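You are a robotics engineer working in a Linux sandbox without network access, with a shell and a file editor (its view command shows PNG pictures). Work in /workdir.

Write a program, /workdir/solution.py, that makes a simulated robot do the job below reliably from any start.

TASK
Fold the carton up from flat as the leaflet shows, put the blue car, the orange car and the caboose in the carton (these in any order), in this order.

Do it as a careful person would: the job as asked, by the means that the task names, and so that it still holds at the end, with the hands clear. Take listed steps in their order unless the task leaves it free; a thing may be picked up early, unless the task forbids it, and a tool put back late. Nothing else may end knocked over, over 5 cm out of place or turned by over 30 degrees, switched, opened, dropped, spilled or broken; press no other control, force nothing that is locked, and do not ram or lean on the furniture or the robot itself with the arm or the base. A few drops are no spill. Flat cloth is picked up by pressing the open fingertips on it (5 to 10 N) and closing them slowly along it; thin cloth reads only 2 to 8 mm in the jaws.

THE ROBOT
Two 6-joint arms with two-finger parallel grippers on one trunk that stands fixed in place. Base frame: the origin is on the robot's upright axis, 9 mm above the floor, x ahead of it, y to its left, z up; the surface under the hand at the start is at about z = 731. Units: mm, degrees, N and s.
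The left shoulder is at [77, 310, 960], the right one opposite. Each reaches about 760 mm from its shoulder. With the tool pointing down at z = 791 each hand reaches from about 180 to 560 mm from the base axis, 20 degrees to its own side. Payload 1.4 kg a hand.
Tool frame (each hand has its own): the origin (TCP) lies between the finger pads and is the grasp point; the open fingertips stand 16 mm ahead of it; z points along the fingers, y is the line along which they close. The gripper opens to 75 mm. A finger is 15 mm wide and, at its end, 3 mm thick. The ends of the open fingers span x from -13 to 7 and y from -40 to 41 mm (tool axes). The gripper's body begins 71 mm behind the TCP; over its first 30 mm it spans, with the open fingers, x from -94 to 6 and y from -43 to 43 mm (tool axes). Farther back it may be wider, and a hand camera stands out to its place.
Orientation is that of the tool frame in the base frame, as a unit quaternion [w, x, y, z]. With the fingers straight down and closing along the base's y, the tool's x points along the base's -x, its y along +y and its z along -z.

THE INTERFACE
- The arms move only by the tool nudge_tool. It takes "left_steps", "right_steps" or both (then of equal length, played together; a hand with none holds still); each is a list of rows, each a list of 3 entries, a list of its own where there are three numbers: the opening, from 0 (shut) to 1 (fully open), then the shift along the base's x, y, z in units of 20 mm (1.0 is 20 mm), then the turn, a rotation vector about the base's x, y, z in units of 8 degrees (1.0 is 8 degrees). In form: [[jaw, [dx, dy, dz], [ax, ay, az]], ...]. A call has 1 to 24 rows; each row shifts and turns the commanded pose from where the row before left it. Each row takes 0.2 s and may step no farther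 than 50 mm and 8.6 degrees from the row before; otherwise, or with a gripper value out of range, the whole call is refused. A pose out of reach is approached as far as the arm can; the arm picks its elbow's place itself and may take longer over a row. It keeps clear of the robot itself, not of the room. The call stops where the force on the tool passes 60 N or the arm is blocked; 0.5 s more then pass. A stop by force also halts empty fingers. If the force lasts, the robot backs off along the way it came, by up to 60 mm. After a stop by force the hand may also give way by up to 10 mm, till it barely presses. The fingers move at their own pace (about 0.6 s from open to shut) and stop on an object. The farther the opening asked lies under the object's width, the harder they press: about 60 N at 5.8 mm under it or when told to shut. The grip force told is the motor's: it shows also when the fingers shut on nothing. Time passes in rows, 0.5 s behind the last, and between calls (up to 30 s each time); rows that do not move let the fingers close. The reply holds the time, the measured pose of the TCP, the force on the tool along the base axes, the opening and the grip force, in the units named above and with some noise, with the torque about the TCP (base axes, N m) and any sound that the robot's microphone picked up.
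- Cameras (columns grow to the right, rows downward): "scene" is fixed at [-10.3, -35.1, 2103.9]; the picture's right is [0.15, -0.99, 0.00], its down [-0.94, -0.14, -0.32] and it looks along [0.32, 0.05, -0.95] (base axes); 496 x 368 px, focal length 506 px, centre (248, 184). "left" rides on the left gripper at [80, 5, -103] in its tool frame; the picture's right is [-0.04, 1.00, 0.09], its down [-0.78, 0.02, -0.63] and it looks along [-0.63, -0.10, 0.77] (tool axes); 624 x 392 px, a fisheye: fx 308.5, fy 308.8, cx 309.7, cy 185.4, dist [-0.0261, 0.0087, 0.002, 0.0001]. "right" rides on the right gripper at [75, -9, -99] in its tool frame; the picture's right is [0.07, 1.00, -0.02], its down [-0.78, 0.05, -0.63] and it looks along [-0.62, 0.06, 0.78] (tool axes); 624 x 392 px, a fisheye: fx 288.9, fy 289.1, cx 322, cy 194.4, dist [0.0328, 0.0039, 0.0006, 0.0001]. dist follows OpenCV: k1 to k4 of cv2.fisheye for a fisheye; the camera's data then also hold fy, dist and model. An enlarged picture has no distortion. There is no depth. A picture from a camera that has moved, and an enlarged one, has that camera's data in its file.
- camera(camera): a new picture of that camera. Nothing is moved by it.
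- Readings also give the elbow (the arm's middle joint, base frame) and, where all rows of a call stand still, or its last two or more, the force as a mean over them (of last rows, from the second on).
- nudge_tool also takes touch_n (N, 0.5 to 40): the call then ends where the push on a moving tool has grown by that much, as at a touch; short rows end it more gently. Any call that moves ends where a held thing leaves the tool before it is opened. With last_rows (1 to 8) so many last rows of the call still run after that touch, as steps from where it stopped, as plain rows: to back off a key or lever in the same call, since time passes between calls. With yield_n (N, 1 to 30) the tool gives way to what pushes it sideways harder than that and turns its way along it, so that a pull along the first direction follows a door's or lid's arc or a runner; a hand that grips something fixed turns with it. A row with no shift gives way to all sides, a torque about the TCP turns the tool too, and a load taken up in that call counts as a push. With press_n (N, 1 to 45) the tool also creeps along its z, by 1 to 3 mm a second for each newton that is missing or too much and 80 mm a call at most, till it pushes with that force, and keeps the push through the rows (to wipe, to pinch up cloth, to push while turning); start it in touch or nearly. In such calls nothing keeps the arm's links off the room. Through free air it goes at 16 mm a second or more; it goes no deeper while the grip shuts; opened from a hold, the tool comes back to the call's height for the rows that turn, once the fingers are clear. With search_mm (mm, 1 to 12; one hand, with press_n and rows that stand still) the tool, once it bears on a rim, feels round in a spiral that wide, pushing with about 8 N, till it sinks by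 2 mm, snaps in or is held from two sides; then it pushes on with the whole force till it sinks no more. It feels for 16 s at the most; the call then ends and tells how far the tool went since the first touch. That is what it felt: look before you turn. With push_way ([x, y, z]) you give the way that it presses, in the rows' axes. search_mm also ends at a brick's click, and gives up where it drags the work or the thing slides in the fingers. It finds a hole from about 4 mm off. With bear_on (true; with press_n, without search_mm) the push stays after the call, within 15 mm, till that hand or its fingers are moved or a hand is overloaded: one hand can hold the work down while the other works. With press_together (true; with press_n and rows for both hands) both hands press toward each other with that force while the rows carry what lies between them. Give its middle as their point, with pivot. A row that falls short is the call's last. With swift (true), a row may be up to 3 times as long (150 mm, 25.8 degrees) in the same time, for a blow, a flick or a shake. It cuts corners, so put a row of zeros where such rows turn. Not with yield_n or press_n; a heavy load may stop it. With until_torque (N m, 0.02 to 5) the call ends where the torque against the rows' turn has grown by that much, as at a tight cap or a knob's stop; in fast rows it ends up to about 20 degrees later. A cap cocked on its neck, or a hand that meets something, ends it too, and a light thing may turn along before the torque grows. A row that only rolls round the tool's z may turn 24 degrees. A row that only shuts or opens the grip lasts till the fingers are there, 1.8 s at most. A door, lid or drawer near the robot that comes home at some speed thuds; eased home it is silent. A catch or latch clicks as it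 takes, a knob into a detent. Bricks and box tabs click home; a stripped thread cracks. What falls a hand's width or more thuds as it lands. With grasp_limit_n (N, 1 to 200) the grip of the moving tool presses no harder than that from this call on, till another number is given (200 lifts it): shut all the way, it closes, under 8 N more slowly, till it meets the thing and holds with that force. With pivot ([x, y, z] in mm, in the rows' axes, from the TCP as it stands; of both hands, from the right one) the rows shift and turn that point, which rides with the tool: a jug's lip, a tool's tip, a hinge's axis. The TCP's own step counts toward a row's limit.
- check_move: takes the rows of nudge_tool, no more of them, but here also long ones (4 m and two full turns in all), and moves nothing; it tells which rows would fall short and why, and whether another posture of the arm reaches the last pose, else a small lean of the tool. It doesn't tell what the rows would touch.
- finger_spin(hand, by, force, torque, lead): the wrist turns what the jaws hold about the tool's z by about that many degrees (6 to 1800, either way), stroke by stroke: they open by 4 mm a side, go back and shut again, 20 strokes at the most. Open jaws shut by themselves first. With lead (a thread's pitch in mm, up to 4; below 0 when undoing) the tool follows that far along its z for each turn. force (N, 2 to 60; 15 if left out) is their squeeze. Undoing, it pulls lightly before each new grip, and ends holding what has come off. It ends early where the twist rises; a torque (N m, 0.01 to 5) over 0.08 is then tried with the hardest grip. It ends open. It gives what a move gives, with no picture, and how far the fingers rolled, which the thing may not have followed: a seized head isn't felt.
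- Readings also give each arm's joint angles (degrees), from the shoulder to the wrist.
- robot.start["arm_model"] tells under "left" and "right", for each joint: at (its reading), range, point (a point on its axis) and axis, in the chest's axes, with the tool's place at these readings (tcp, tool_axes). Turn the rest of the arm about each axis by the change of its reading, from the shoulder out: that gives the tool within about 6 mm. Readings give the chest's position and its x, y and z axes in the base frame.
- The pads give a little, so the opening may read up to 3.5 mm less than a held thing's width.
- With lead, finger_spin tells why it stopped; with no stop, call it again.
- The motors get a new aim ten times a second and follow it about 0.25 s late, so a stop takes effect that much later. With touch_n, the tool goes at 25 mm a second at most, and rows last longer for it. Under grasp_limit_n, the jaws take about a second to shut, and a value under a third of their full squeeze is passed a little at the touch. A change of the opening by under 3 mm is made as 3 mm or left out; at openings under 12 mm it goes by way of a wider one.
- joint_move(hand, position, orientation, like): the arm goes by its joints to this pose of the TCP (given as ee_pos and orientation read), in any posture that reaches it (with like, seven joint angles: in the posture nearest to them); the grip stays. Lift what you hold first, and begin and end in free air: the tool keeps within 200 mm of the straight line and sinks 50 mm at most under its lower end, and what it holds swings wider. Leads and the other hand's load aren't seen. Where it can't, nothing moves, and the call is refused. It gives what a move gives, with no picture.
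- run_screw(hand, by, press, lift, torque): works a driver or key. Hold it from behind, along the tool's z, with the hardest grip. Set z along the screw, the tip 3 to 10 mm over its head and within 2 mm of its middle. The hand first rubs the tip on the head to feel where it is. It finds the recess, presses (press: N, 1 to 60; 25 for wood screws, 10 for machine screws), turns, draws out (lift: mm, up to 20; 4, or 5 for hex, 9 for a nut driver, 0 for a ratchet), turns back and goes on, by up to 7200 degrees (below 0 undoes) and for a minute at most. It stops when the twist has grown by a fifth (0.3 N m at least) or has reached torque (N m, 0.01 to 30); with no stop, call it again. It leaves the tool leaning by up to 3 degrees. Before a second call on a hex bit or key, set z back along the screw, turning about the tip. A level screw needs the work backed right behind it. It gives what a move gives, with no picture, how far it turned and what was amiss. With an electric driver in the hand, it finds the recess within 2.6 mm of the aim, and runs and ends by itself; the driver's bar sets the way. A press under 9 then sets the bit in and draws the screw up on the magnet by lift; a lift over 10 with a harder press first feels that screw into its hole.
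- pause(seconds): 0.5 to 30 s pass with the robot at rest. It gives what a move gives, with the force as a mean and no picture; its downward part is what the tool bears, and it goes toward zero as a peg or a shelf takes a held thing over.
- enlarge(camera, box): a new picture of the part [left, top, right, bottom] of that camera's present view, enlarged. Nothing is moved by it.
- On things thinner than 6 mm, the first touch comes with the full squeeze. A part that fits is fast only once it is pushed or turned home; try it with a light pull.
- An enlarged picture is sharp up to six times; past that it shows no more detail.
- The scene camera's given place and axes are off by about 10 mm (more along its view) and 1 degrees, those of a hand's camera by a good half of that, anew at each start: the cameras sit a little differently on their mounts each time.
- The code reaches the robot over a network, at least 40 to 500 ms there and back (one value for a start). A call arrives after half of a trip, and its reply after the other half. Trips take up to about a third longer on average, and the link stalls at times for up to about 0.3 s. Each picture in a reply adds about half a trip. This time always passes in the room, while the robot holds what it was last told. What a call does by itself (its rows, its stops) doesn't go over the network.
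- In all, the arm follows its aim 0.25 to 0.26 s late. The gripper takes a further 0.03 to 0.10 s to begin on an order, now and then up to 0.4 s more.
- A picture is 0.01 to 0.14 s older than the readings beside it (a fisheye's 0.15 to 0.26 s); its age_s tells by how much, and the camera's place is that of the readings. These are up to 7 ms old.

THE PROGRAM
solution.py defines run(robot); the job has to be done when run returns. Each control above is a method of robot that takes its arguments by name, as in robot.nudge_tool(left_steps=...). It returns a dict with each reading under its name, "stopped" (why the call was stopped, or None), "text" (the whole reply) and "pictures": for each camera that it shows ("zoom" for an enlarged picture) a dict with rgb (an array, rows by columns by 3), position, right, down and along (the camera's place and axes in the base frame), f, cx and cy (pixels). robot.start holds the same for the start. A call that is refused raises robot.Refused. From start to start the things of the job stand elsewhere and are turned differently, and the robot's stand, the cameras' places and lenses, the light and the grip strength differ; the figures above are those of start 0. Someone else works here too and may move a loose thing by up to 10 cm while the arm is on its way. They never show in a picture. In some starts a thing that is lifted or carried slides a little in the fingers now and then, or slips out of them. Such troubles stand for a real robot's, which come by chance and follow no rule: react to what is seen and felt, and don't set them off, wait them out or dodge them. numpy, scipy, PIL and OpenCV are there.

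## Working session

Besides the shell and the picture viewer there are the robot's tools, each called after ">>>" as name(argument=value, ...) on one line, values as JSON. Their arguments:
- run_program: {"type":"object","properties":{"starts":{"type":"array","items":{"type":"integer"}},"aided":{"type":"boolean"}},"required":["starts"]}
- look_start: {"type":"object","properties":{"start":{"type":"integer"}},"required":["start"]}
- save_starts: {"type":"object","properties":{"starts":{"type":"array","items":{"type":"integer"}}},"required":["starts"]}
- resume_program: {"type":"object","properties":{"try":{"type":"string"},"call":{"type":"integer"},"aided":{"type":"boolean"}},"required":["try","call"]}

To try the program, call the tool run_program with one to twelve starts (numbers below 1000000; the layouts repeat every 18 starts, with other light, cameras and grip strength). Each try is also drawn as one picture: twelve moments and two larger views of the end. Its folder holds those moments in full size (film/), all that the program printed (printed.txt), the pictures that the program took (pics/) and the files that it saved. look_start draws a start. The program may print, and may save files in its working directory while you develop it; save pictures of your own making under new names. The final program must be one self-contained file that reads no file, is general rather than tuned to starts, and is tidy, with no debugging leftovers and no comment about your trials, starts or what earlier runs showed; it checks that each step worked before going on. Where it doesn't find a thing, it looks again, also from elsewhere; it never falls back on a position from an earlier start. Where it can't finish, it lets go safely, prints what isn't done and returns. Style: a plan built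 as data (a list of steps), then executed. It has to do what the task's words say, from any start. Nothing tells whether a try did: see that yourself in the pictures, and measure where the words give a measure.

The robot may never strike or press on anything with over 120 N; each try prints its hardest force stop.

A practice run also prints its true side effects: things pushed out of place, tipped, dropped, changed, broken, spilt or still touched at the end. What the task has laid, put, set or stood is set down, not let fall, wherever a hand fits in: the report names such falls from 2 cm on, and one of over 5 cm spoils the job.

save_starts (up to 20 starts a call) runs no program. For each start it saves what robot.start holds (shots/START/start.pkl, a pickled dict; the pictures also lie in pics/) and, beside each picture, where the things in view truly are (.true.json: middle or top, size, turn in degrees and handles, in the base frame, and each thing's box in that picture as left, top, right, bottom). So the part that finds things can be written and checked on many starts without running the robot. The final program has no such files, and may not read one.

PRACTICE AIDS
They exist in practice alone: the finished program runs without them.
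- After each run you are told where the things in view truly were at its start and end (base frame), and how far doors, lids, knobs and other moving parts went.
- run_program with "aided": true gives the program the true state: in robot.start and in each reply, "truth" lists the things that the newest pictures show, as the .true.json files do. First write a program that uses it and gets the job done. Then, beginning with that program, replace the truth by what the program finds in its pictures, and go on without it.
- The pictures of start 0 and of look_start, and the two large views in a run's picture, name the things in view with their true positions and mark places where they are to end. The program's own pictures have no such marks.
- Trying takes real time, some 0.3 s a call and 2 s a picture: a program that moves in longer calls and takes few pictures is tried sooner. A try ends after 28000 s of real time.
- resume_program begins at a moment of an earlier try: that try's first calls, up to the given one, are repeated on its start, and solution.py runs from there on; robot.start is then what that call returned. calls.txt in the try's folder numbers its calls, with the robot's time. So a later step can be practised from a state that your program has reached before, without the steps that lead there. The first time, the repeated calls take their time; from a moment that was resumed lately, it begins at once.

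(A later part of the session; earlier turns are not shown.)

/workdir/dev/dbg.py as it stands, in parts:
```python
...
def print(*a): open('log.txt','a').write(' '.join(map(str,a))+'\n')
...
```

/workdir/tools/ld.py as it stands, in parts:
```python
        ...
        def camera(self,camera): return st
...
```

```bash
cd /workdir && python3 tools/mont.py tmp/m.png 3 0.75 runs/103_start100/pics/{644_left,652_left,671_left}.png runs/103_start103/pics/{620_left,626_left,649_left}.png; cat src/47_cars.py; sed -n '/def locate_car/,$p' src/60_eyes.py
```

```text
# ---------------------------------------------------------------- the cars

# The overall size, the lengths of roof and body, the height of the eaves, and the width of the walkway on the roof.
Model = namedtuple("Model", "size roof body eaves walkway")
MODELS = {
    "blue car": Model(vec(152, 36, 46), 143, 143, 43, 6),
    "orange car": Model(vec(152, 36, 48), 143, 143, 45, 6),
    "caboose": Model(vec(137, 36, 50), 131, 108, 38, 0),
}
WHEELS, UNDERFRAME = 4.0, 11.0
NEARBY = vec(0, -1, 1, -2, 2)
# A level box round a car, x along its length; roll is 0 on its wheels and 90 or -90 on its side.
Car = namedtuple("Car", "pose size roll", defaults=[0])


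def beside(car, points):
    """How far points lie outside a car, as seen from above."""
    return box_distance(within(car.pose, points)[..., :2], -car.size[:2] / 2, car.size[:2] / 2)


def footprint(car):
    """Points that fill a car's outline, at half its height."""
    return carry(car.pose, vec(*product(np.linspace(-0.5, 0.5, 9), np.linspace(-0.5, 0.5, 5), [0])) * car.size)


def past_cars(view, cars):
    """The same picture without what these cars, and the one in its hand, hide."""
    load = [view.hand.load._replace(pose=view.hand.pose @ view.hand.load.pose)] if view.hand.load else []
    return view.past(carry(car.pose, vec(*product((-0.5, 0.5), repeat=3)) * car.size) for car in [*cars, *load])


def ramp(values, none, full):
    return np.clip((values - none) / (full - none), 0, 1)


def car_paints(view, name, card):
    """How well each pixel suits the car's own colour and its grey roof (from -1 to 1), and whether it is in view.

    Shaded card is as grey as a roof, so grey tells little within the outline of the card points.
    """
    outside = copy(view)
    outside.hidden = 0 * view.hidden
    outside.hide(card, 0)
    red, green, blue = view.colours(0.8)
    redder, bluer = red - green, blue - green
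    colour = {
        "blue car": ramp(bluer, 0.15, 0.3) * ramp(redder, -0.05, -0.2),
        "orange car": ramp(redder, 0.27, 0.38) * ramp(bluer + redder / 2, -0.04, -0.16),
        "caboose": ramp(redder, 0.4, 0.6) * ramp(redder + bluer, 0.1, 0.3)}[name]
    neutral = ramp(np.hypot(redder - 0.02, bluer + 0.05), 0.21, 0.12)
    grey = neutral * ramp(green, -0.25, -0.42) * ramp(green, -2.1, -1.7) * (1 - 0.6 * outside.hidden)
    foreign = (1 - cv2.dilate(colour, np.ones((5, 5)))) * (1 - neutral) * ramp(np.max([red, green, blue], 0), -1.8, -1.3)
    return np.array([colour - 0.7 * foreign - 0.2 * neutral, 0.8 * grey - foreign - 0.2, np.ones_like(grey)]) * view.open()


def car_skin(model):
    """Points on a car's roof, sides and ends, their normals times their weights, and which of them are grey."""
    half, skin = model.size[1] / 2 - 0.7, []
    heights, across = np.linspace(UNDERFRAME + 2.5, model.eaves - 2.5, 5), np.linspace(2.5 - half, half - 2.5, 7)
    for x, y in product(np.linspace(3 - model.roof / 2, model.roof / 2 - 3, 20), across):
        walkway = abs(y) < model.walkway / 2
        skin.append((x, y, model.eaves + 1.5, 0, 0, 3 if walkway else 1, not walkway))
    for sign, z in product((1, -1), heights):
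        skin += [(x, sign * half, z, 0, sign, 0, 0) for x in np.linspace(3 - model.body / 2, model.body / 2 - 3, 20)]
        skin += [(sign * model.body / 2, y, z, sign, 0, 0, 0) for y in across]
    skin = np.array(skin, float)
    return skin[:, :3] - model.size * Z / 2, skin[:, 3:6], skin[:, 6].astype(int)


class CarSearch:
    """Looks for one car in a set of pictures. A guess is x and y on the board, yaw, roll and scale."""

    def __init__(self, name, views, space):
        self.model, self.space = MODELS[name], space
        self.views = [past_cars(view, space.without([name]).cars.values()) for view in views]
        self.paints = [car_paints(view, name, space.card()) for view in self.views]
        self.skin = car_skin(self.model)

    def boxes(self, guesses):
        """The poses and sizes of the guessed cars, each borne by what lies under its two trucks."""
        space, sizes = self.space, np.where(guesses[:, 3:4] == 0, self.model.size, self.model.size[[0, 2, 1]]) * guesses[:, 4:]
        feet, turns = guesses[:, :3] * (1, 1, 0), axis_turns(2, np.radians(guesses[:, 2]))
        off_board = np.mean([(np.abs(feet + end * turns[..., 0])[:, :2] > BOARD_HALF).any(1) for end in (-50, 50)], 0)
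        in_carton = (np.abs(within(space.carton, carry(space.board, feet))[:, :2]) < INSIDE).all(1)
        heights = np.where(in_carton, CARD, -BOARD_THICKNESS * off_board) + sizes[:, 2] / 2
        return space.board @ pose_of(feet + np.outer(heights, Z), turns), sizes

    def car_at(self, guess):
        (pose,), (size,) = self.boxes(guess[None])
        return Car(pose, size, guess[3])

    def scores(self, guesses, thin=1):
        """For each guess, the evidence for it, how much of the car's own colour shows, and how much of the car is in view."""
        points, normals, grey = (values[::thin] for values in self.skin)
        poses = self.boxes(guesses)[0]
        turns = (poses[:, :3, :3] @ axis_turns(0, np.radians(guesses[:, 3]))).transpose(0, 2, 1)
        scales, sums = guesses[:, None, 4:], 0
        points, normals = scales * points @ turns + poses[:, None, :3, 3], scales**2 * normals @ turns
        for view, paints in zip(self.views, self.paints):
            sight, cells = view.pose[:3, 3] - points, view.cells(points)
            weights = np.maximum((sight * normals).sum(-1), 0) * view.focal[0] / (sight**2).sum(-1)
            fits = paints[(grey, *cells)]
            sums += (weights * [fits, np.maximum(fits, 0) * (1 - grey), paints[2][cells]]).sum(-1)
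        return sums

    def best_near(self, guess, *steps, thin=1):
        changes = vec(*product(*steps))
        changes = changes[abs(guess[4] + changes[:, 4] - 1) < 0.11]
        scores = self.scores(guess + changes, thin)[0] - norm(changes) / 10 / thin
        return scores.max(), guess + changes[scores.argmax()]

    def hot_spots(self):
        """The places on and around the board over which the pictures show most of the car's colour."""
        places = np.stack(np.meshgrid(np.arange(-230, 291, 5), np.arange(-560, 561, 5), [30]), -1)[:, :, 0]
        points = carry(self.space.board, places)
        heat = blurred(sum(np.maximum(paints[0], 0)[view.cells(points)] for view, paints in zip(self.views, self.paints)), 4)
        least = max(heat.max() / 4, 0.01)
        for _ in range(4):
            if heat.max() > least:
                spot = places.reshape(-1, 3)[heat.argmax()]
                heat[norm(places - spot) < 80] = 0
                yield spot[:2]

    def find(self):
        coarse, found = range(-48, 49, 8), []
        for spot, roll in product(self.hot_spots(), (0, 90, -90)):
            _, guess = self.best_near(vec(*spot, 90, roll, 1), coarse, coarse, range(-90, 90, 10), [0], [0], thin=4)
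            for steps in np.outer((6, 3, 1.5, 0.8), NEARBY):
                score, guess = self.best_near(guess, steps, steps, steps, [0], [0] if self.model.walkway else steps[:3] / 100)
            if score > 20 and self.scores(guess[None])[1] > 4:
                found.append((score - 8 * (roll != 0), guess))
        return self.car_at(max(found, key=first_of)[1]) if found else None

    def follow(self, car):
        """The car as it now shows near its last place; None if that place is in view and the car has left it."""
        place = np.linalg.inv(self.space.board) @ car.pose
        guess = vec(*place[:2, 3], yaw_of(place), car.roll, np.clip(car.size[0] / self.model.size[0], 0.9, 1.1))
        due = self.scores(guess[None])[2, 0]
        if due < 60:
            return car
        for steps in np.outer((4, 1.5, 0.6), NEARBY):
            score, guess = self.best_near(guess, steps, steps, steps, [0], [0])
        DBG3(self, score, due, self.car_at(guess), car)
        return self.car_at(guess) if score > 0.05 * due else None


    def locate_car(self, name):
        """Measures a car from close by; if it isn't where it was last seen, searches for it first."""
        space = self.space
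        for search in (name not in space.cars, True):
            if search:
                self.find_cars([name])
            if car := space.cars.get(name):
                hand = self.rig.left if car.pose[1, 3] > 0 else self.rig.right
                views = self.look_round(hand, footprint(car), (200, 280), [car.pose[:3, 3]], car.pose[:3, 1:2])
                if car := CarSearch(name, views, space).find():
                    space.cars[name] = car
                    return car
        raise Trouble("the %s can't be found" % name)

    def apparent_car(self, hand, name):
        """Where a car lies for the hand that hovers over it."""
        known = self.space.cars[name]
        car = CarSearch(name, [self.steady_view(hand)], self.space).follow(known)
        if not car or norm(within(known.pose, car.pose[:3, 3]) / (20, 12, 15)) > 1:
            raise Trouble("the %s isn't where it was" % name)
        return car

    def step_back(self):
        """Each hand goes to its own side of the carton; gives what their cameras then see."""
        space, taken = self.space, []
        targets = carry(space.carton, rim_points(space.folds, space.folds)[::4])
        for hand in self.rig.hands:
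            taken.append(self.go_apart(self.viewpoints(hand, targets, (250, 350), 120)[:120], taken, space.carton[:3, :1]))
        return [self.rig.hand_view(self.rig.left), self.steady_view(self.rig.right)]

    def inspect(self):
        """Finds where the carton lies and how far each crease is folded; gives the pictures that show it."""
        space, views, shade = self.space, [], 0.1 * bool(self.space.packed())
        for enough in (0.82 - shade, 0.7 - shade, 0.55):
            views = views[-2:] + self.step_back()
            matches = []
            for wide, folds in product((False, True), (space.folds, self.folds_seen)):
                matches.append(Match([past_cars(view, space.cars.values()) for view in views], space.carton, folds))
                matches[-1].measure(wide)
                match = max(matches, key=Match.evidence)
                if match.share() + shade > (0.89 if len(matches) == 1 else 0.75):
                    break
            DBG4(match, len(matches))
            if match.share() > enough:
                space.move_carton(match.carton)
                space.folds, self.folds_seen = match.folds, dict(match.folds)
                for view, picture in zip(views, match.pictures):
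                    view.pose = picture.view.pose
                return views
        raise Trouble("the carton can't be made out")

    def look_over(self):
        """Measures the carton, and looks for any car that the same pictures miss at its place."""
        space, views = self.space, self.inspect()
        for name, car in list(space.cars.items()):
            seen, inside = CarSearch(name, views, space).follow(car), name in space.packed()
            if not seen:
                with suppress(Trouble):
                    seen = self.locate_car(name)
            if seen or inside:
                space.cars[name] = seen or car

    def apparent_carton(self, hand, held):
        """Where the carton lies for this hand, now that it is close: that takes out the errors of this posture."""
        match = Match([past_cars(self.steady_view(hand), self.space.cars.values())], self.space.carton, self.space.folds)
        match.refine((12, 8, 4, 2), 2)
        DBG2(match, hand)
        self.in_doubt = match.share() < 0.5 and not held and not self.in_doubt
        if self.in_doubt:
            raise Trouble("the carton isn't where it was")
        if match.share() < 0.65:
            return self.space.carton
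        return hand.pose @ np.linalg.inv(nudged(hand.pose, match.slips[0])) @ match.carton
```

View /workdir/tmp/m.png

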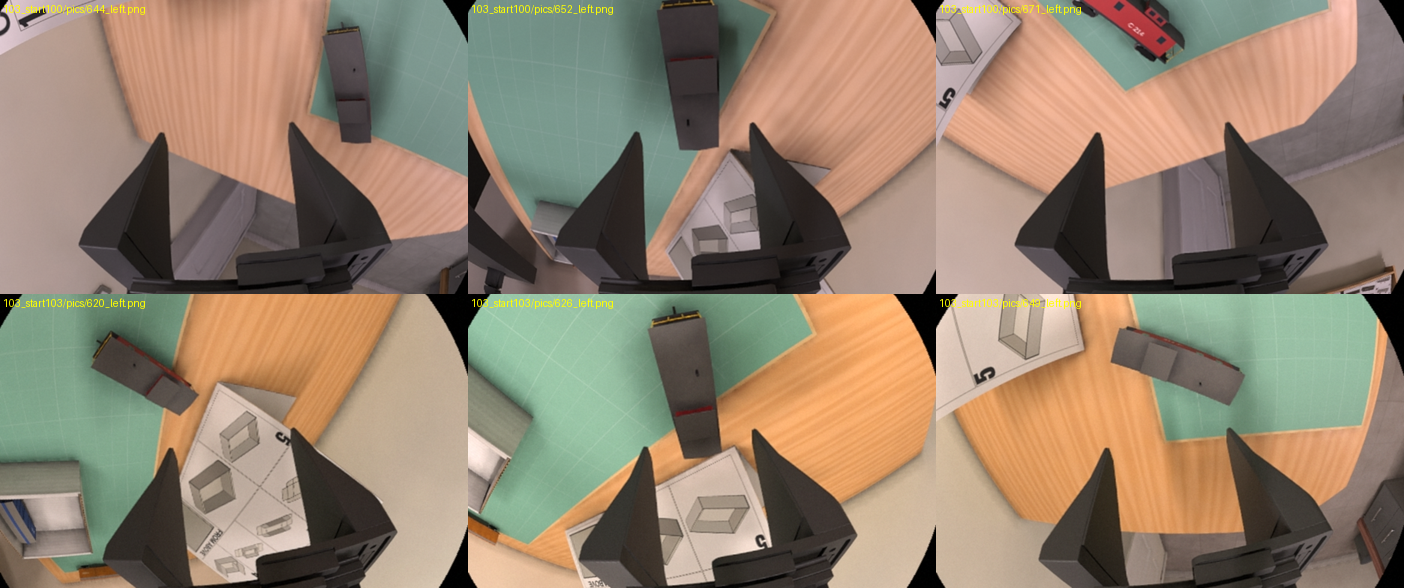

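```bash
cd /workdir && cat > solution.py <<'E'
def show(r):
    print('\n'.join(l for l in r['text'].split('\n') if not l.startswith(('right_','chest','left joints','right joints','left_elbow','left_joint'))))
    for t in r.get('truth',[]):
        if t['name']=='caboose': print({k:t[k] for k in t if k in('centre','size','yaw','tilt','foot_top_z')})
def run(robot):
    show(robot.start)
    show(robot.camera(camera='left'))
E
sed -n '/^class Rig/,$p' src/20_arm.py
```

```text
class Rig:
    """The robot: turns waypoints into rows of nudge_tool and takes pictures."""

    def __init__(self, robot):
        self.robot = robot
        self.left, self.right = Hand("left", 1, robot.start), Hand("right", -1, robot.start)
        self.hands = [self.left, self.right]
        self.clicks = 0

    def call(self, control, **arguments):
        try:
            return getattr(self.robot, control)(**arguments)
        except self.robot.Refused as refusal:
            raise Trouble("the robot refuses: %s" % refusal) from None

    def other(self, hand):
        return self.right if hand is self.left else self.left

    def rows(self, paths, step, swing):
        """Rows for hands that pass their waypoints together, and the waypoint at which each row aims."""
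        poses = {hand: [hand.command, *forward(hand.solve(ways)[1], hand.side)[0]] for hand, ways in paths.items()}
        rows, aims = {hand: [] for hand in paths}, []
        for k in range(min(map(len, paths.values()))):
            changes = {hand: change_between(*poses[hand][k:k + 2]) for hand in paths}
            count = int(max(max(norm(c[:3]) / step, norm(c[3:]) / swing) for c in changes.values())) + 1
            aims += [k] * count
            for hand, change in changes.items():
                jaw = float(np.clip(paths[hand][k].jaw / FULL_JAW, 0, 1))
                rows[hand] += [[jaw, *(change / count / ROW_UNITS).reshape(2, 3).tolist()]] * count
        return rows, aims

    def allows(self, hand, ways):
        """Asks the robot whether the hand could pass the waypoints without meeting the robot itself."""
        rows = self.rows({hand: ways[::-1][::len(ways) // ROWS_PER_CALL + 1][::-1]}, np.inf, np.inf)[0][hand]
        return "fall short" not in self.call("check_move", **{hand.name + "_steps": rows})["text"]

    def send(self, batch, options):
        """Runs rows. A stop lets both arms go slack; a row that falls short ends the call, but leaves them pushing."""
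        reply = self.call("nudge_tool", **{hand.name + "_steps": rows for hand, rows in batch.items()}, **options)
        short = re.search(r"(\w+) hand out of reach.*?row (\d+).*?short by ([\d.]+) mm and ([\d.]+)", reply["text"])
        self.clicks += reply["text"].count("click")
        for hand, rows in batch.items():
            changes = [np.ravel(row[1:]) * ROW_UNITS for row in rows[:short and int(short[2])]]
            if short and short[1] == hand.name:
                length = norm(changes[-1][:3]) + norm(changes[-1][3:]) + 1e-6
                changes[-1] *= max(0, 1 - (float(short[3]) + float(short[4])) / length)
            hand.command, hand.jaw = reduce(nudged, changes, hand.command), rows[len(changes) - 1][0] * FULL_JAW
        for hand in self.hands:
            hand.read(reply)
            if reply["stopped"]:
                hand.command = hand.reading
        return reply

    def play(self, paths, step=40.0, swing=8.0, dodges=3, **options):
        """Moves through the waypoints, at most step mm and swing degrees in a row.

        The move goes on where card has only slipped off a pad, or where a hand can lean away from the robot's body.
        """
        rows, aims = self.rows(paths, step, swing)
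        for first in range(0, len(aims), ROWS_PER_CALL):
            reply = self.send({hand: own[first:first + ROWS_PER_CALL] for hand, own in rows.items()}, options)
            short = [hand for hand in paths if hand.name + " hand out of reach" in reply["text"]]
            slipped = not any(hand.load for hand in paths) and re.search(r"row (\d+).*left the tool", reply["text"])
            cramped = dodges and re.search(r"row (\d+): the arm would meet the robot's body", reply["text"])
            if slipped:
                passed = aims[min(first + int(slipped[1]), len(aims) - 1)]
                rest = {hand: paths.get(hand, [hand.goal] * (aims[-1] + 1))[passed:] for hand in self.hands}
                return self.play(rest, step, swing, dodges, **options)
            if cramped:
                passed = aims[first + int(cramped[1]) - 1]
                rest = {hand: [leant_ahead(w, 3 * (hand in short)) for w in ways[passed:]] for hand, ways in paths.items()}
                return self.play(rest, step, swing, dodges - 1, **options)
            if reply["stopped"] or short:
                for hand in self.hands:
                    hand.goal = hand.here
                    hand.wariness += 6 * (hand in short)
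                raise Trouble(reply["stopped"] or "a pose was out of reach")
        for hand, ways in paths.items():
            hand.goal = ways[-1]

    def move(self, hand, *ways, **options):
        self.play({hand: ways}, **options)

    def settle(self, hand, goal, tolerance=1.5):
        """In free air: takes out what the soft joints have left of the way to the goal."""
        for _ in range(3):
            hand.command = hand.reading
            if norm(change_between(hand.pose, goal.pose) * (1, 1, 0.5, 1, 1, 0.5)) < tolerance:
                break
            self.move(hand, goal, goal, step=10)

    def hand_view(self, hand):
        view = View(self.call("camera", camera=hand.name)["pictures"][hand.name])
        view.hand, view.joints, view.mount = hand, hand.joints, np.linalg.inv(hand.reading) @ view.told
        view.pose, view.cast = hand.camera_pose(view), hand.cast
        for sign in (1, -1):
            view.hide(carry(hand.pose, (FINGER_CORNERS + hand.width / 2 * Y) * (1, sign, 1)), 12)
        view.hide(carry(hand.pose, PALM_CORNERS), 12)
        view.hide_balls(*self.other(hand).balls())
        return view.past(BEAM_TILES)

    def scene_view(self):
        view = View(self.call("camera", camera="scene")["pictures"]["scene"])
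        for hand in self.hands:
            view.hide_balls(*hand.balls())
        return view
```

>>> resume_program(try="103_start100", call=603, aided=true)

```text
start 100: the program ran to its end; ended at 1243 s after 1 calls; force stops 0; side effects: caboose was dropped, not set down; caboose was let fall 7 cm into its place; picture: runs/104_start100/film.png
truly, at the start (base frame, mm): carton middle [409.0, 99.0, 746.0], turned -94.0 degrees; blue car middle [412.0, -186.0, 769.0], turned 160.0 degrees; carton inside top [413.0, 99.0, 748.0], turned -94.0 degrees; orange car middle [411.0, -261.0, 770.0], turned -21.0 degrees; caboose middle [518.0, 419.0, 772.0], turned 112.0 degrees; carton front wall middle [297.0, 108.0, 746.0], turned to 0.0 degrees (shut 90.0, open 0.0); carton right front ear middle [288.0, -37.0, 746.0], turned to 0.0 degrees (shut 90.0, open 0.0); stock box kit board middle [405.0, 97.0, 740.0], turned -91.0 degrees; carton left front ear middle [309.0, 252.0, 746.0], turned to 0.0 degrees (shut 90.0, open 0.0); carton right wall top middle [396.0, -76.0, 746.0], turned to 0.0 degrees (shut 90.0, open 0.0); carton right outer wall middle [398.0, -42.0, 746.0], turned to 0.0 degrees (shut 90.0, open 0.0); carton right inner wall middle [393.0, -109.0, 746.0], turned to 0.0 degrees (shut 90.0, open 0.0); carton left outer wall middle [420.0, 240.0, 746.0], turned to 0.0 degrees (shut 90.0, open 0.0); carton left wall top middle [422.0, 274.0, 746.0], turned to 0.0 degrees (shut 90.0, open 0.0); carton left inner wall middle [425.0, 307.0, 746.0], turned to 0.0 degrees (shut 90.0, open 0.0); carton back wall middle [521.0, 91.0, 746.0], turned to 0.0 degrees (shut 90.0, open 0.0)
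truly, at the end (base frame, mm): carton middle [393.0, -11.0, 746.0], turned -91.0 degrees; blue car middle [344.0, -9.0, 772.0], turned -90.0 degrees; carton inside top [397.0, -11.0, 748.0], turned -91.0 degrees; orange car middle [410.0, -261.0, 770.0], turned -21.0 degrees; caboose middle [481.0, 392.0, 763.0], turned 103.0 degrees; caboose third wheelset middle [495.0, 428.0, 762.0], turned to -5.1 degrees (shut 0.0, open 360.0); caboose fourth wheelset middle [491.0, 448.0, 762.0], turned to -454.2 degrees (shut 0.0, open 360.0); caboose second wheelset middle [510.0, 366.0, 762.0], turned to -5.2 degrees (shut 0.0, open 360.0); carton right wall top middle [391.0, -119.0, 807.0], turned to 91.3 degrees (shut 90.0, open 0.0); carton right outer wall middle [391.0, -122.0, 777.0], turned to 89.6 degrees (shut 90.0, open 0.0); carton right inner wall middle [391.0, -115.0, 777.0], turned to 88.0 degrees (shut 90.0, open 0.0); carton left wall top middle [396.0, 97.0, 807.0], turned to 93.8 degrees (shut 90.0, open 0.0); carton left outer wall middle [396.0, 100.0, 777.0], turned to 89.6 degrees (shut 90.0, open 0.0); stock box leaflet middle [699.0, 108.0, 868.0], turned -89.0 degrees; carton left inner wall middle [396.0, 93.0, 777.0], turned to 85.6 degrees (shut 90.0, open 0.0); stock box kit board middle [406.0, 97.0, 740.0], turned -91.0 degrees
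truly, parts that move: carton front wall turns from 90 (shut) to 0 (open) degrees: 0 at the start, 0 to 94.4 on the way, 89.6 at the end; carton right front ear turns from 90 (shut) to 0 (open) degrees: 0 at the start, -6.7 to 90 on the way, 89.7 at the end; carton left front ear turns from 90 (shut) to 0 (open) degrees: 0 at the start, -6.7 to 91.7 on the way, 89.7 at the end; carton right wall top turns from 90 (shut) to 0 (open) degrees: 0 at the start, 0 to 99.8 on the way, 91.3 at the end; carton right outer wall turns from 90 (shut) to 0 (open) degrees: 0 at the start, 0 to 90.4 on the way, 89.6 at the end; carton right inner wall turns from 90 (shut) to 0 (open) degrees: 0 at the start, -1.7 to 111.1 on the way, 88 at the end; carton left outer wall turns from 90 (shut) to 0 (open) degrees: 0 at the start, 0 to 90.4 on the way, 89.6 at the end; carton left wall top turns from 90 (shut) to 0 (open) degrees: 0 at the start, 0 to 99.7 on the way, 93.8 at the end
time_s: 1243.0
left_ee_pos: [516.5, 423.4, 870.3]
left_orientation: [0.063, 0.556, 0.828, -0.048]
left_wrist_force: [-0.2, -0.2, -0.3]
left_moment: [0.03, -0.02, 0.03]
left_gripper_width: 16.7
left_finger_force: 0.1
stopped in row 8 (left hand): the held thing left the tool; the commanded pose is now the measured one
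{'centre': [481.0, 392.0, 763.0], 'size': [143.0, 38.0, 50.0], 'yaw': 103.0, 'tilt': 88, 'foot_top_z': [743.0, 783.0]}
taken
{'centre': [481.0, 392.0, 763.0], 'size': [143.0, 38.0, 50.0], 'yaw': 103.0, 'tilt': 88, 'foot_top_z': [743.0, 783.0]}
```

```bash
cd /workdir && cat > solution.py <<'E'
def show(r):
    print(' | '.join(l for l in r['text'].split('\n') if not l.startswith(('right_','chest','left joints','right joints','left_elbow','left_joint','left_moment','left_ori'))))
    for t in r.get('truth',[]):
        if t['name']=='caboose': print('   ',{k:t[k] for k in t if k in('centre','yaw','tilt','foot_top_z')})
def run(robot):
    show(robot.start)
    robot.camera(camera='left')
    for k in range(5):
        show(robot.nudge_tool(left_steps=[[0,[0,0,0.55],[0,0,0]]]*2))
        robot.camera(camera='left')
E
```

```text
(no output)
```

>>> resume_program(try="103_start100", call=602, aided=true)

```text
start 100: the program ran to its end; ended at 1247 s after 11 calls; force stops 0; side effects: caboose was let fall 4 cm into its place; picture: runs/105_start100/film.png
truly, at the start (base frame, mm): carton middle [409.0, 99.0, 746.0], turned -94.0 degrees; blue car middle [412.0, -186.0, 769.0], turned 160.0 degrees; carton inside top [413.0, 99.0, 748.0], turned -94.0 degrees; orange car middle [411.0, -261.0, 770.0], turned -21.0 degrees; caboose middle [518.0, 419.0, 772.0], turned 112.0 degrees; carton front wall middle [297.0, 108.0, 746.0], turned to 0.0 degrees (shut 90.0, open 0.0); carton right front ear middle [288.0, -37.0, 746.0], turned to 0.0 degrees (shut 90.0, open 0.0); stock box kit board middle [405.0, 97.0, 740.0], turned -91.0 degrees; carton left front ear middle [309.0, 252.0, 746.0], turned to 0.0 degrees (shut 90.0, open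 0.0); carton right wall top middle [396.0, -76.0, 746.0], turned to 0.0 degrees (shut 90.0, open 0.0); carton right outer wall middle [398.0, -42.0, 746.0], turned to 0.0 degrees (shut 90.0, open 0.0); carton right inner wall middle [393.0, -109.0, 746.0], turned to 0.0 degrees (shut 90.0, open 0.0); carton left outer wall middle [420.0, 240.0, 746.0], turned to 0.0 degrees (shut 90.0, open 0.0); carton left wall top middle [422.0, 274.0, 746.0], turned to 0.0 degrees (shut 90.0, open 0.0); carton left inner wall middle [425.0, 307.0, 746.0], turned to 0.0 degrees (shut 90.0, open 0.0); carton back wall middle [521.0, 91.0, 746.0], turned to 0.0 degrees (shut 90.0, open 0.0)
truly, at the end (base frame, mm): carton middle [393.0, -11.0, 746.0], turned -91.0 degrees; blue car middle [344.0, -9.0, 772.0], turned -90.0 degrees; carton inside top [397.0, -11.0, 748.0], turned -91.0 degrees; orange car middle [410.0, -261.0, 770.0], turned -21.0 degrees; caboose middle [529.0, 404.0, 772.0], turned 113.0 degrees; carton right wall top middle [391.0, -119.0, 807.0], turned to 91.3 degrees (shut 90.0, open 0.0); carton right outer wall middle [391.0, -122.0, 777.0], turned to 89.6 degrees (shut 90.0, open 0.0); carton right inner wall middle [391.0, -115.0, 777.0], turned to 88.0 degrees (shut 90.0, open 0.0); carton left wall top middle [396.0, 97.0, 807.0], turned to 93.8 degrees (shut 90.0, open 0.0); carton left outer wall middle [396.0, 100.0, 777.0], turned to 89.6 degrees (shut 90.0, open 0.0); stock box leaflet middle [699.0, 108.0, 868.0], turned -89.0 degrees; carton left inner wall middle [396.0, 93.0, 777.0], turned to 85.6 degrees (shut 90.0, open 0.0); stock box kit board middle [406.0, 97.0, 740.0], turned -91.0 degrees; carton front wall middle [311.0, -9.0,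 777.0], turned to 89.6 degrees (shut 90.0, open 0.0); carton back wall middle [475.0, -13.0, 777.0], turned to 89.9 degrees (shut 90.0, open 0.0)
truly, parts that move: carton front wall turns from 90 (shut) to 0 (open) degrees: 0 at the start, 0 to 94.4 on the way, 89.6 at the end; carton right front ear turns from 90 (shut) to 0 (open) degrees: 0 at the start, -6.7 to 90 on the way, 89.7 at the end; carton left front ear turns from 90 (shut) to 0 (open) degrees: 0 at the start, -6.7 to 91.7 on the way, 89.7 at the end; carton right wall top turns from 90 (shut) to 0 (open) degrees: 0 at the start, 0 to 99.8 on the way, 91.3 at the end; carton right outer wall turns from 90 (shut) to 0 (open) degrees: 0 at the start, 0 to 90.4 on the way, 89.6 at the end; carton right inner wall turns from 90 (shut) to 0 (open) degrees: 0 at the start, -1.7 to 111.1 on the way, 88 at the end; carton left outer wall turns from 90 (shut) to 0 (open) degrees: 0 at the start, 0 to 90.4 on the way, 89.6 at the end; carton left wall top turns from 90 (shut) to 0 (open) degrees: 0 at the start, 0 to 99.7 on the way, 93.8 at the end
time_s: 1239.8 | left_ee_pos: [516.4, 422.2, 783.8] | left_wrist_force: [3.5, 0.9, -0.3] | left_mean force: [4.27, 0.85, 0.16] | left_gripper_width: 37.2 | left_finger_force: 13.5
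    {'centre': [518.0, 419.0, 772.0], 'yaw': 112.0, 'tilt': 0, 'foot_top_z': [748.0, 797.0]}
time_s: 1241.0 | left_ee_pos: [518.6, 422.9, 801.2] | left_wrist_force: [0.7, -0.7, -4.4] | left_gripper_width: 37.2 | left_finger_force: 14.0
    {'centre': [521.0, 420.0, 789.0], 'yaw': 112.0, 'tilt': 1, 'foot_top_z': [764.0, 814.0]}
time_s: 1242.3 | left_ee_pos: [519.4, 423.3, 823.8] | left_wrist_force: [1.8, 0.5, -4.2] | left_gripper_width: 37.2 | left_finger_force: 13.7
    {'centre': [522.0, 420.0, 812.0], 'yaw': 112.0, 'tilt': 1, 'foot_top_z': [787.0, 837.0]}
time_s: 1243.6 | left_ee_pos: [519.4, 423.3, 846.4] | left_wrist_force: [1.1, -0.5, -5.2] | left_gripper_width: 37.8 | left_finger_force: 0.4
    {'centre': [522.0, 418.0, 832.0], 'yaw': 110.0, 'tilt': 7, 'foot_top_z': [798.0, 866.0]}
time_s: 1244.9 | left_ee_pos: [518.4, 423.4, 849.9] | left_wrist_force: [4.9, 1.3, 1.5] | left_gripper_width: 19.5 | left_finger_force: 0.0 | stopped in row 1 (left hand): the held thing left the tool; the commanded pose is now the measured one
    {'centre': [529.0, 404.0, 772.0], 'yaw': 113.0, 'tilt': 0, 'foot_top_z': [748.0, 797.0]}
time_s: 1246.2 | left_ee_pos: [521.1, 423.5, 867.7] | left_wrist_force: [1.6, 1.2, -2.5] | left_gripper_width: 0.6 | left_finger_force: 0.0
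    {'centre': [529.0, 404.0, 772.0], 'yaw': 113.0, 'tilt': 0, 'foot_top_z': [748.0, 797.0]}
```

```bash
cd /workdir; cp tmp/clean_103.py solution.py
```

```text
(no output)
```

>>> run_program(starts=[106,107,108,109,110,111,112,113,114,115,116,117])

```text
start 106: the program ran to its end; ended at 1315 s after 666 calls; force stops 0; side effects: none; picture: runs/106_start106/film.png
truly, at the start (base frame, mm): carton middle [350.0, 21.0, 755.0], turned -81.0 degrees; blue car middle [484.0, -213.0, 778.0], turned 61.0 degrees; carton inside top [353.0, 22.0, 757.0], turned -81.0 degrees; orange car middle [420.0, -358.0, 776.0], turned 109.0 degrees; caboose middle [325.0, 318.0, 779.0], turned 157.0 degrees; carton right front ear middle [264.0, -139.0, 755.0], turned to 0.0 degrees (shut 90.0, open 0.0); carton left outer wall middle [326.0, 161.0, 755.0], turned to 0.0 degrees (shut 90.0, open 0.0); carton right wall top middle [378.0, -152.0, 755.0], turned to 0.0 degrees (shut 90.0, open 0.0); carton right outer wall middle [373.0, -118.0, 755.0], turned to 0.0 degrees (shut 90.0, open 0.0); carton left wall top middle [321.0, 194.0, 755.0], turned to 0.0 degrees (shut 90.0, open 0.0); carton right inner wall middle [384.0, -184.0, 755.0], turned to 0.0 degrees (shut 90.0, open 0.0); carton left front ear middle [217.0, 146.0, 755.0], turned to 0.0 degrees (shut 90.0, open 0.0); carton left inner wall middle [315.0, 227.0, 755.0], turned to 0.0 degrees (shut 90.0, open 0.0); stock box kit board middle [348.0, 19.0, 749.0], turned -76.0 degrees; carton front wall middle [239.0, 3.0, 755.0], turned to 0.0 degrees (shut 90.0, open 0.0); carton left back ear middle [435.0, 182.0, 755.0], turned to 0.0 degrees (shut 90.0, open 0.0)
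truly, at the end (base frame, mm): carton middle [377.0, 16.0, 755.0], turned -95.0 degrees; blue car middle [325.0, 16.0, 781.0], turned 85.0 degrees; carton inside top [381.0, 15.0, 757.0], turned -95.0 degrees; orange car middle [375.0, 13.0, 782.0], turned 84.0 degrees; caboose middle [422.0, 7.0, 782.0], turned 85.0 degrees; carton left wall top middle [387.0, 123.0, 816.0], turned to 91.6 degrees (shut 90.0, open 0.0); carton right wall top middle [368.0, -92.0, 816.0], turned to 90.5 degrees (shut 90.0, open 0.0); carton left outer wall middle [387.0, 126.0, 786.0], turned to 89.5 degrees (shut 90.0, open 0.0); carton left inner wall middle [387.0, 119.0, 786.0], turned to 87.7 degrees (shut 90.0, open 0.0); carton right outer wall middle [368.0, -95.0, 786.0], turned to 89.5 degrees (shut 90.0, open 0.0); carton right inner wall middle [368.0, -88.0, 786.0], turned to 88.8 degrees (shut 90.0, open 0.0); carton left back ear middle [432.0, 119.0, 785.0], turned to 89.7 degrees (shut 90.0, open 0.0); carton front wall middle [296.0, 23.0, 786.0], turned to 89.1 degrees (shut 90.0, open 0.0); stock box kit board middle [349.0, 18.0, 749.0], turned -76.0 degrees; carton back wall middle [459.0, 8.0, 786.0], turned to 89.0 degrees (shut 90.0, open 0.0)
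truly, parts that move: carton right front ear turns from 90 (shut) to 0 (open) degrees: 0 at the start, -6.4 to 90 on the way, 89.7 at the end; carton left outer wall turns from 90 (shut) to 0 (open) degrees: 0 at the start, 0 to 90.4 on the way, 89.5 at the end; carton right wall top turns from 90 (shut) to 0 (open) degrees: 0 at the start, 0 to 99.6 on the way, 90.5 at the end; carton right outer wall turns from 90 (shut) to 0 (open) degrees: 0 at the start, 0 to 90.4 on the way, 89.5 at the end; carton left wall top turns from 90 (shut) to 0 (open) degrees: 0 at the start, 0 to 96 on the way, 91.6 at the end; carton right inner wall turns from 90 (shut) to 0 (open) degrees: 0 at the start, 0 to 110.7 on the way, 88.8 at the end; carton left front ear turns from 90 (shut) to 0 (open) degrees: 0 at the start, -6.4 to 89.9 on the way, 89.7 at the end; carton left inner wall turns from 90 (shut) to 0 (open) degrees: 0 at the start, -1.1 to 110.9 on the way, 87.7 at the end

start 107: the program ran to its end; ended at 1530 s after 729 calls; force stops 0; side effects: none; picture: runs/106_start107/film.png
truly, at the start (base frame, mm): carton middle [388.0, 150.0, 750.0], turned -76.0 degrees; blue car middle [442.0, -144.0, 773.0], turned 2.0 degrees; carton inside top [392.0, 151.0, 752.0], turned -76.0 degrees; orange car middle [443.0, -202.0, 774.0], turned -2.0 degrees; caboose middle [331.0, 422.0, 774.0], turned 52.0 degrees; carton left front ear middle [245.0, 263.0, 750.0], turned to 0.0 degrees (shut 90.0, open 0.0); carton left outer wall middle [353.0, 287.0, 750.0], turned to 0.0 degrees (shut 90.0, open 0.0); carton left wall top middle [345.0, 320.0, 750.0], turned to 0.0 degrees (shut 90.0, open 0.0); carton left inner wall middle [337.0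, 352.0, 750.0], turned to 0.0 degrees (shut 90.0, open 0.0); carton right front ear middle [317.0, -18.0, 750.0], turned to 0.0 degrees (shut 90.0, open 0.0); carton front wall middle [280.0, 122.0, 750.0], turned to 0.0 degrees (shut 90.0, open 0.0); stock box kit board middle [387.0, 149.0, 744.0], turned -84.0 degrees; carton left back ear middle [460.0, 317.0, 750.0], turned to 0.0 degrees (shut 90.0, open 0.0); carton right wall top middle [432.0, -20.0, 750.0], turned to 0.0 degrees (shut 90.0, open 0.0); carton right inner wall middle [440.0, -52.0, 750.0], turned to 0.0 degrees (shut 90.0, open 0.0); carton right outer wall middle [423.0, 13.0, 750.0], turned to 0.0 degrees (shut 90.0, open 0.0)
truly, at the end (base frame, mm): carton middle [402.0, 42.0, 750.0], turned -91.0 degrees; blue car middle [352.0, 49.0, 776.0], turned 89.0 degrees; carton inside top [406.0, 42.0, 752.0], turned -91.0 degrees; orange car middle [400.0, 41.0, 777.0], turned 90.0 degrees; caboose middle [451.0, 36.0, 777.0], turned -89.0 degrees; carton left wall top middle [404.0, 149.0, 811.0], turned to 91.0 degrees (shut 90.0, open 0.0); carton left outer wall middle [404.0, 153.0, 781.0], turned to 89.5 degrees (shut 90.0, open 0.0); carton left inner wall middle [404.0, 145.0, 781.0], turned to 88.3 degrees (shut 90.0, open 0.0); stock box kit board middle [386.0, 149.0, 744.0], turned -84.0 degrees; carton left back ear middle [448.0, 149.0, 780.0], turned to 89.7 degrees (shut 90.0, open 0.0); carton right wall top middle [401.0, -66.0, 811.0], turned to 90.2 degrees (shut 90.0, open 0.0); carton right outer wall middle [401.0, -69.0, 781.0], turned to 89.5 degrees (shut 90.0, open 0.0); carton right inner wall middle [401.0, -62.0, 781.0], turned to 89.1 degrees (shut 90.0, open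 0.0); carton front wall middle [320.0, 43.0, 781.0], turned to 89.5 degrees (shut 90.0, open 0.0); carton back wall middle [484.0, 40.0, 781.0], turned to 89.1 degrees (shut 90.0, open 0.0); stock box leaflet middle [666.0, 230.0, 872.0], turned -83.0 degrees
truly, parts that move: carton left front ear turns from 90 (shut) to 0 (open) degrees: 0 at the start, -0.9 to 90.4 on the way, 89.7 at the end; carton left outer wall turns from 90 (shut) to 0 (open) degrees: 0 at the start, 0 to 90.4 on the way, 89.5 at the end; carton left wall top turns from 90 (shut) to 0 (open) degrees: 0 at the start, 0 to 99.5 on the way, 91 at the end; carton left inner wall turns from 90 (shut) to 0 (open) degrees: 0 at the start, -1.2 to 115.4 on the way, 88.3 at the end; carton right front ear turns from 90 (shut) to 0 (open) degrees: 0 at the start, -0.9 to 90.9 on the way, 89.7 at the end; carton front wall turns from 90 (shut) to 0 (open) degrees: 0 at the start, 0 to 92.5 on the way, 89.5 at the end; carton left back ear turns from 90 (shut) to 0 (open) degrees: 0 at the start, -0.8 to 115.8 on the way, 89.7 at the end; carton right wall top turns from 90 (shut) to 0 (open) degrees: 0 at the start, -0.1 to 100 on the way, 90.2 at the end

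start 108: the program ran to its end; ended at 1365 s after 581 calls; force stops 0; side effects: none; picture: runs/106_start108/film.png
truly, at the start (base frame, mm): carton middle [407.0, 32.0, 741.0], turned -93.0 degrees; blue car middle [557.0, -308.0, 764.0], turned -135.0 degrees; carton inside top [411.0, 32.0, 743.0], turned -93.0 degrees; orange car middle [407.0, -367.0, 762.0], turned 41.0 degrees; caboose middle [376.0, 389.0, 768.0], turned -83.0 degrees; carton right front ear middle [288.0, -106.0, 741.0], turned to -0.0 degrees (shut 90.0, open 0.0); carton right wall top middle [397.0, -143.0, 741.0], turned to -0.0 degrees (shut 90.0, open 0.0); carton right outer wall middle [399.0, -109.0, 741.0], turned to 0.0 degrees (shut 90.0, open 0.0); carton right inner wall middle [395.0, -177.0, 741.0], turned to 0.0 degrees (shut 90.0, open 0.0); carton front wall middle [295.0, 38.0, 741.0], turned to -0.0 degrees (shut 90.0, open 0.0); carton left front ear middle [305.0, 183.0, 741.0], turned to -0.0 degrees (shut 90.0, open 0.0); stock box kit board middle [403.0, 30.0, 735.0], turned -82.0 degrees; carton right back ear middle [509.0, -119.0, 741.0], turned to -0.0 degrees (shut 90.0, open 0.0); carton left outer wall middle [415.0, 173.0, 741.0], turned to 0.0 degrees (shut 90.0, open 0.0); carton left wall top middle [417.0, 207.0, 741.0], turned to -0.0 degrees (shut 90.0, open 0.0); carton back wall middle [519.0, 25.0, 741.0], turned to -0.0 degrees (shut 90.0, open 0.0)
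truly, at the end (base frame, mm): carton middle [393.0, 35.0, 741.0], turned -95.0 degrees; blue car middle [341.0, 39.0, 767.0], turned -96.0 degrees; orange car middle [391.0, 30.0, 768.0], turned 84.0 degrees; caboose middle [444.0, 35.0, 771.0], turned -93.0 degrees; carton left wall top middle [402.0, 142.0, 802.0], turned to 90.5 degrees (shut 90.0, open 0.0); carton left outer wall middle [402.0, 145.0, 772.0], turned to 89.5 degrees (shut 90.0, open 0.0); carton left inner wall middle [402.0, 138.0, 772.0], turned to 88.8 degrees (shut 90.0, open 0.0); carton right wall top middle [383.0, -73.0, 802.0], turned to 90.9 degrees (shut 90.0, open 0.0); carton right outer wall middle [383.0, -76.0, 772.0], turned to 89.5 degrees (shut 90.0, open 0.0); carton right inner wall middle [384.0, -69.0, 772.0], turned to 88.4 degrees (shut 90.0, open 0.0); carton front wall middle [311.0, 42.0, 772.0], turned to 89.3 degrees (shut 90.0, open 0.0); stock box kit board middle [403.0, 31.0, 735.0], turned -82.0 degrees; carton back wall middle [474.0, 28.0, 772.0], turned to 89.2 degrees (shut 90.0, open 0.0)
truly, parts that move: carton right front ear turns from 90 (shut) to 0 (open) degrees: -0 at the start, -7.1 to 90 on the way, 89.7 at the end; carton right wall top turns from 90 (shut) to 0 (open) degrees: -0 at the start, -0 to 99.9 on the way, 90.9 at the end; carton right outer wall turns from 90 (shut) to 0 (open) degrees: 0 at the start, 0 to 90.4 on the way, 89.5 at the end; carton right inner wall turns from 90 (shut) to 0 (open) degrees: 0 at the start, -2.9 to 111.4 on the way, 88.4 at the end; carton front wall turns from 90 (shut) to 0 (open) degrees: -0 at the start, -0 to 94.6 on the way, 89.3 at the end; carton left front ear turns from 90 (shut) to 0 (open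) degrees: -0 at the start, -7.1 to 92 on the way, 89.7 at the end; carton right back ear turns from 90 (shut) to 0 (open) degrees: -0 at the start, -1.2 to 90 on the way, 89.7 at the end; carton left outer wall turns from 90 (shut) to 0 (open) degrees: 0 at the start, 0 to 90.4 on the way, 89.5 at the end

start 109: the program ran to its end; ended at 1395 s after 637 calls; force stops 0; side effects: none; picture: runs/106_start109/film.png
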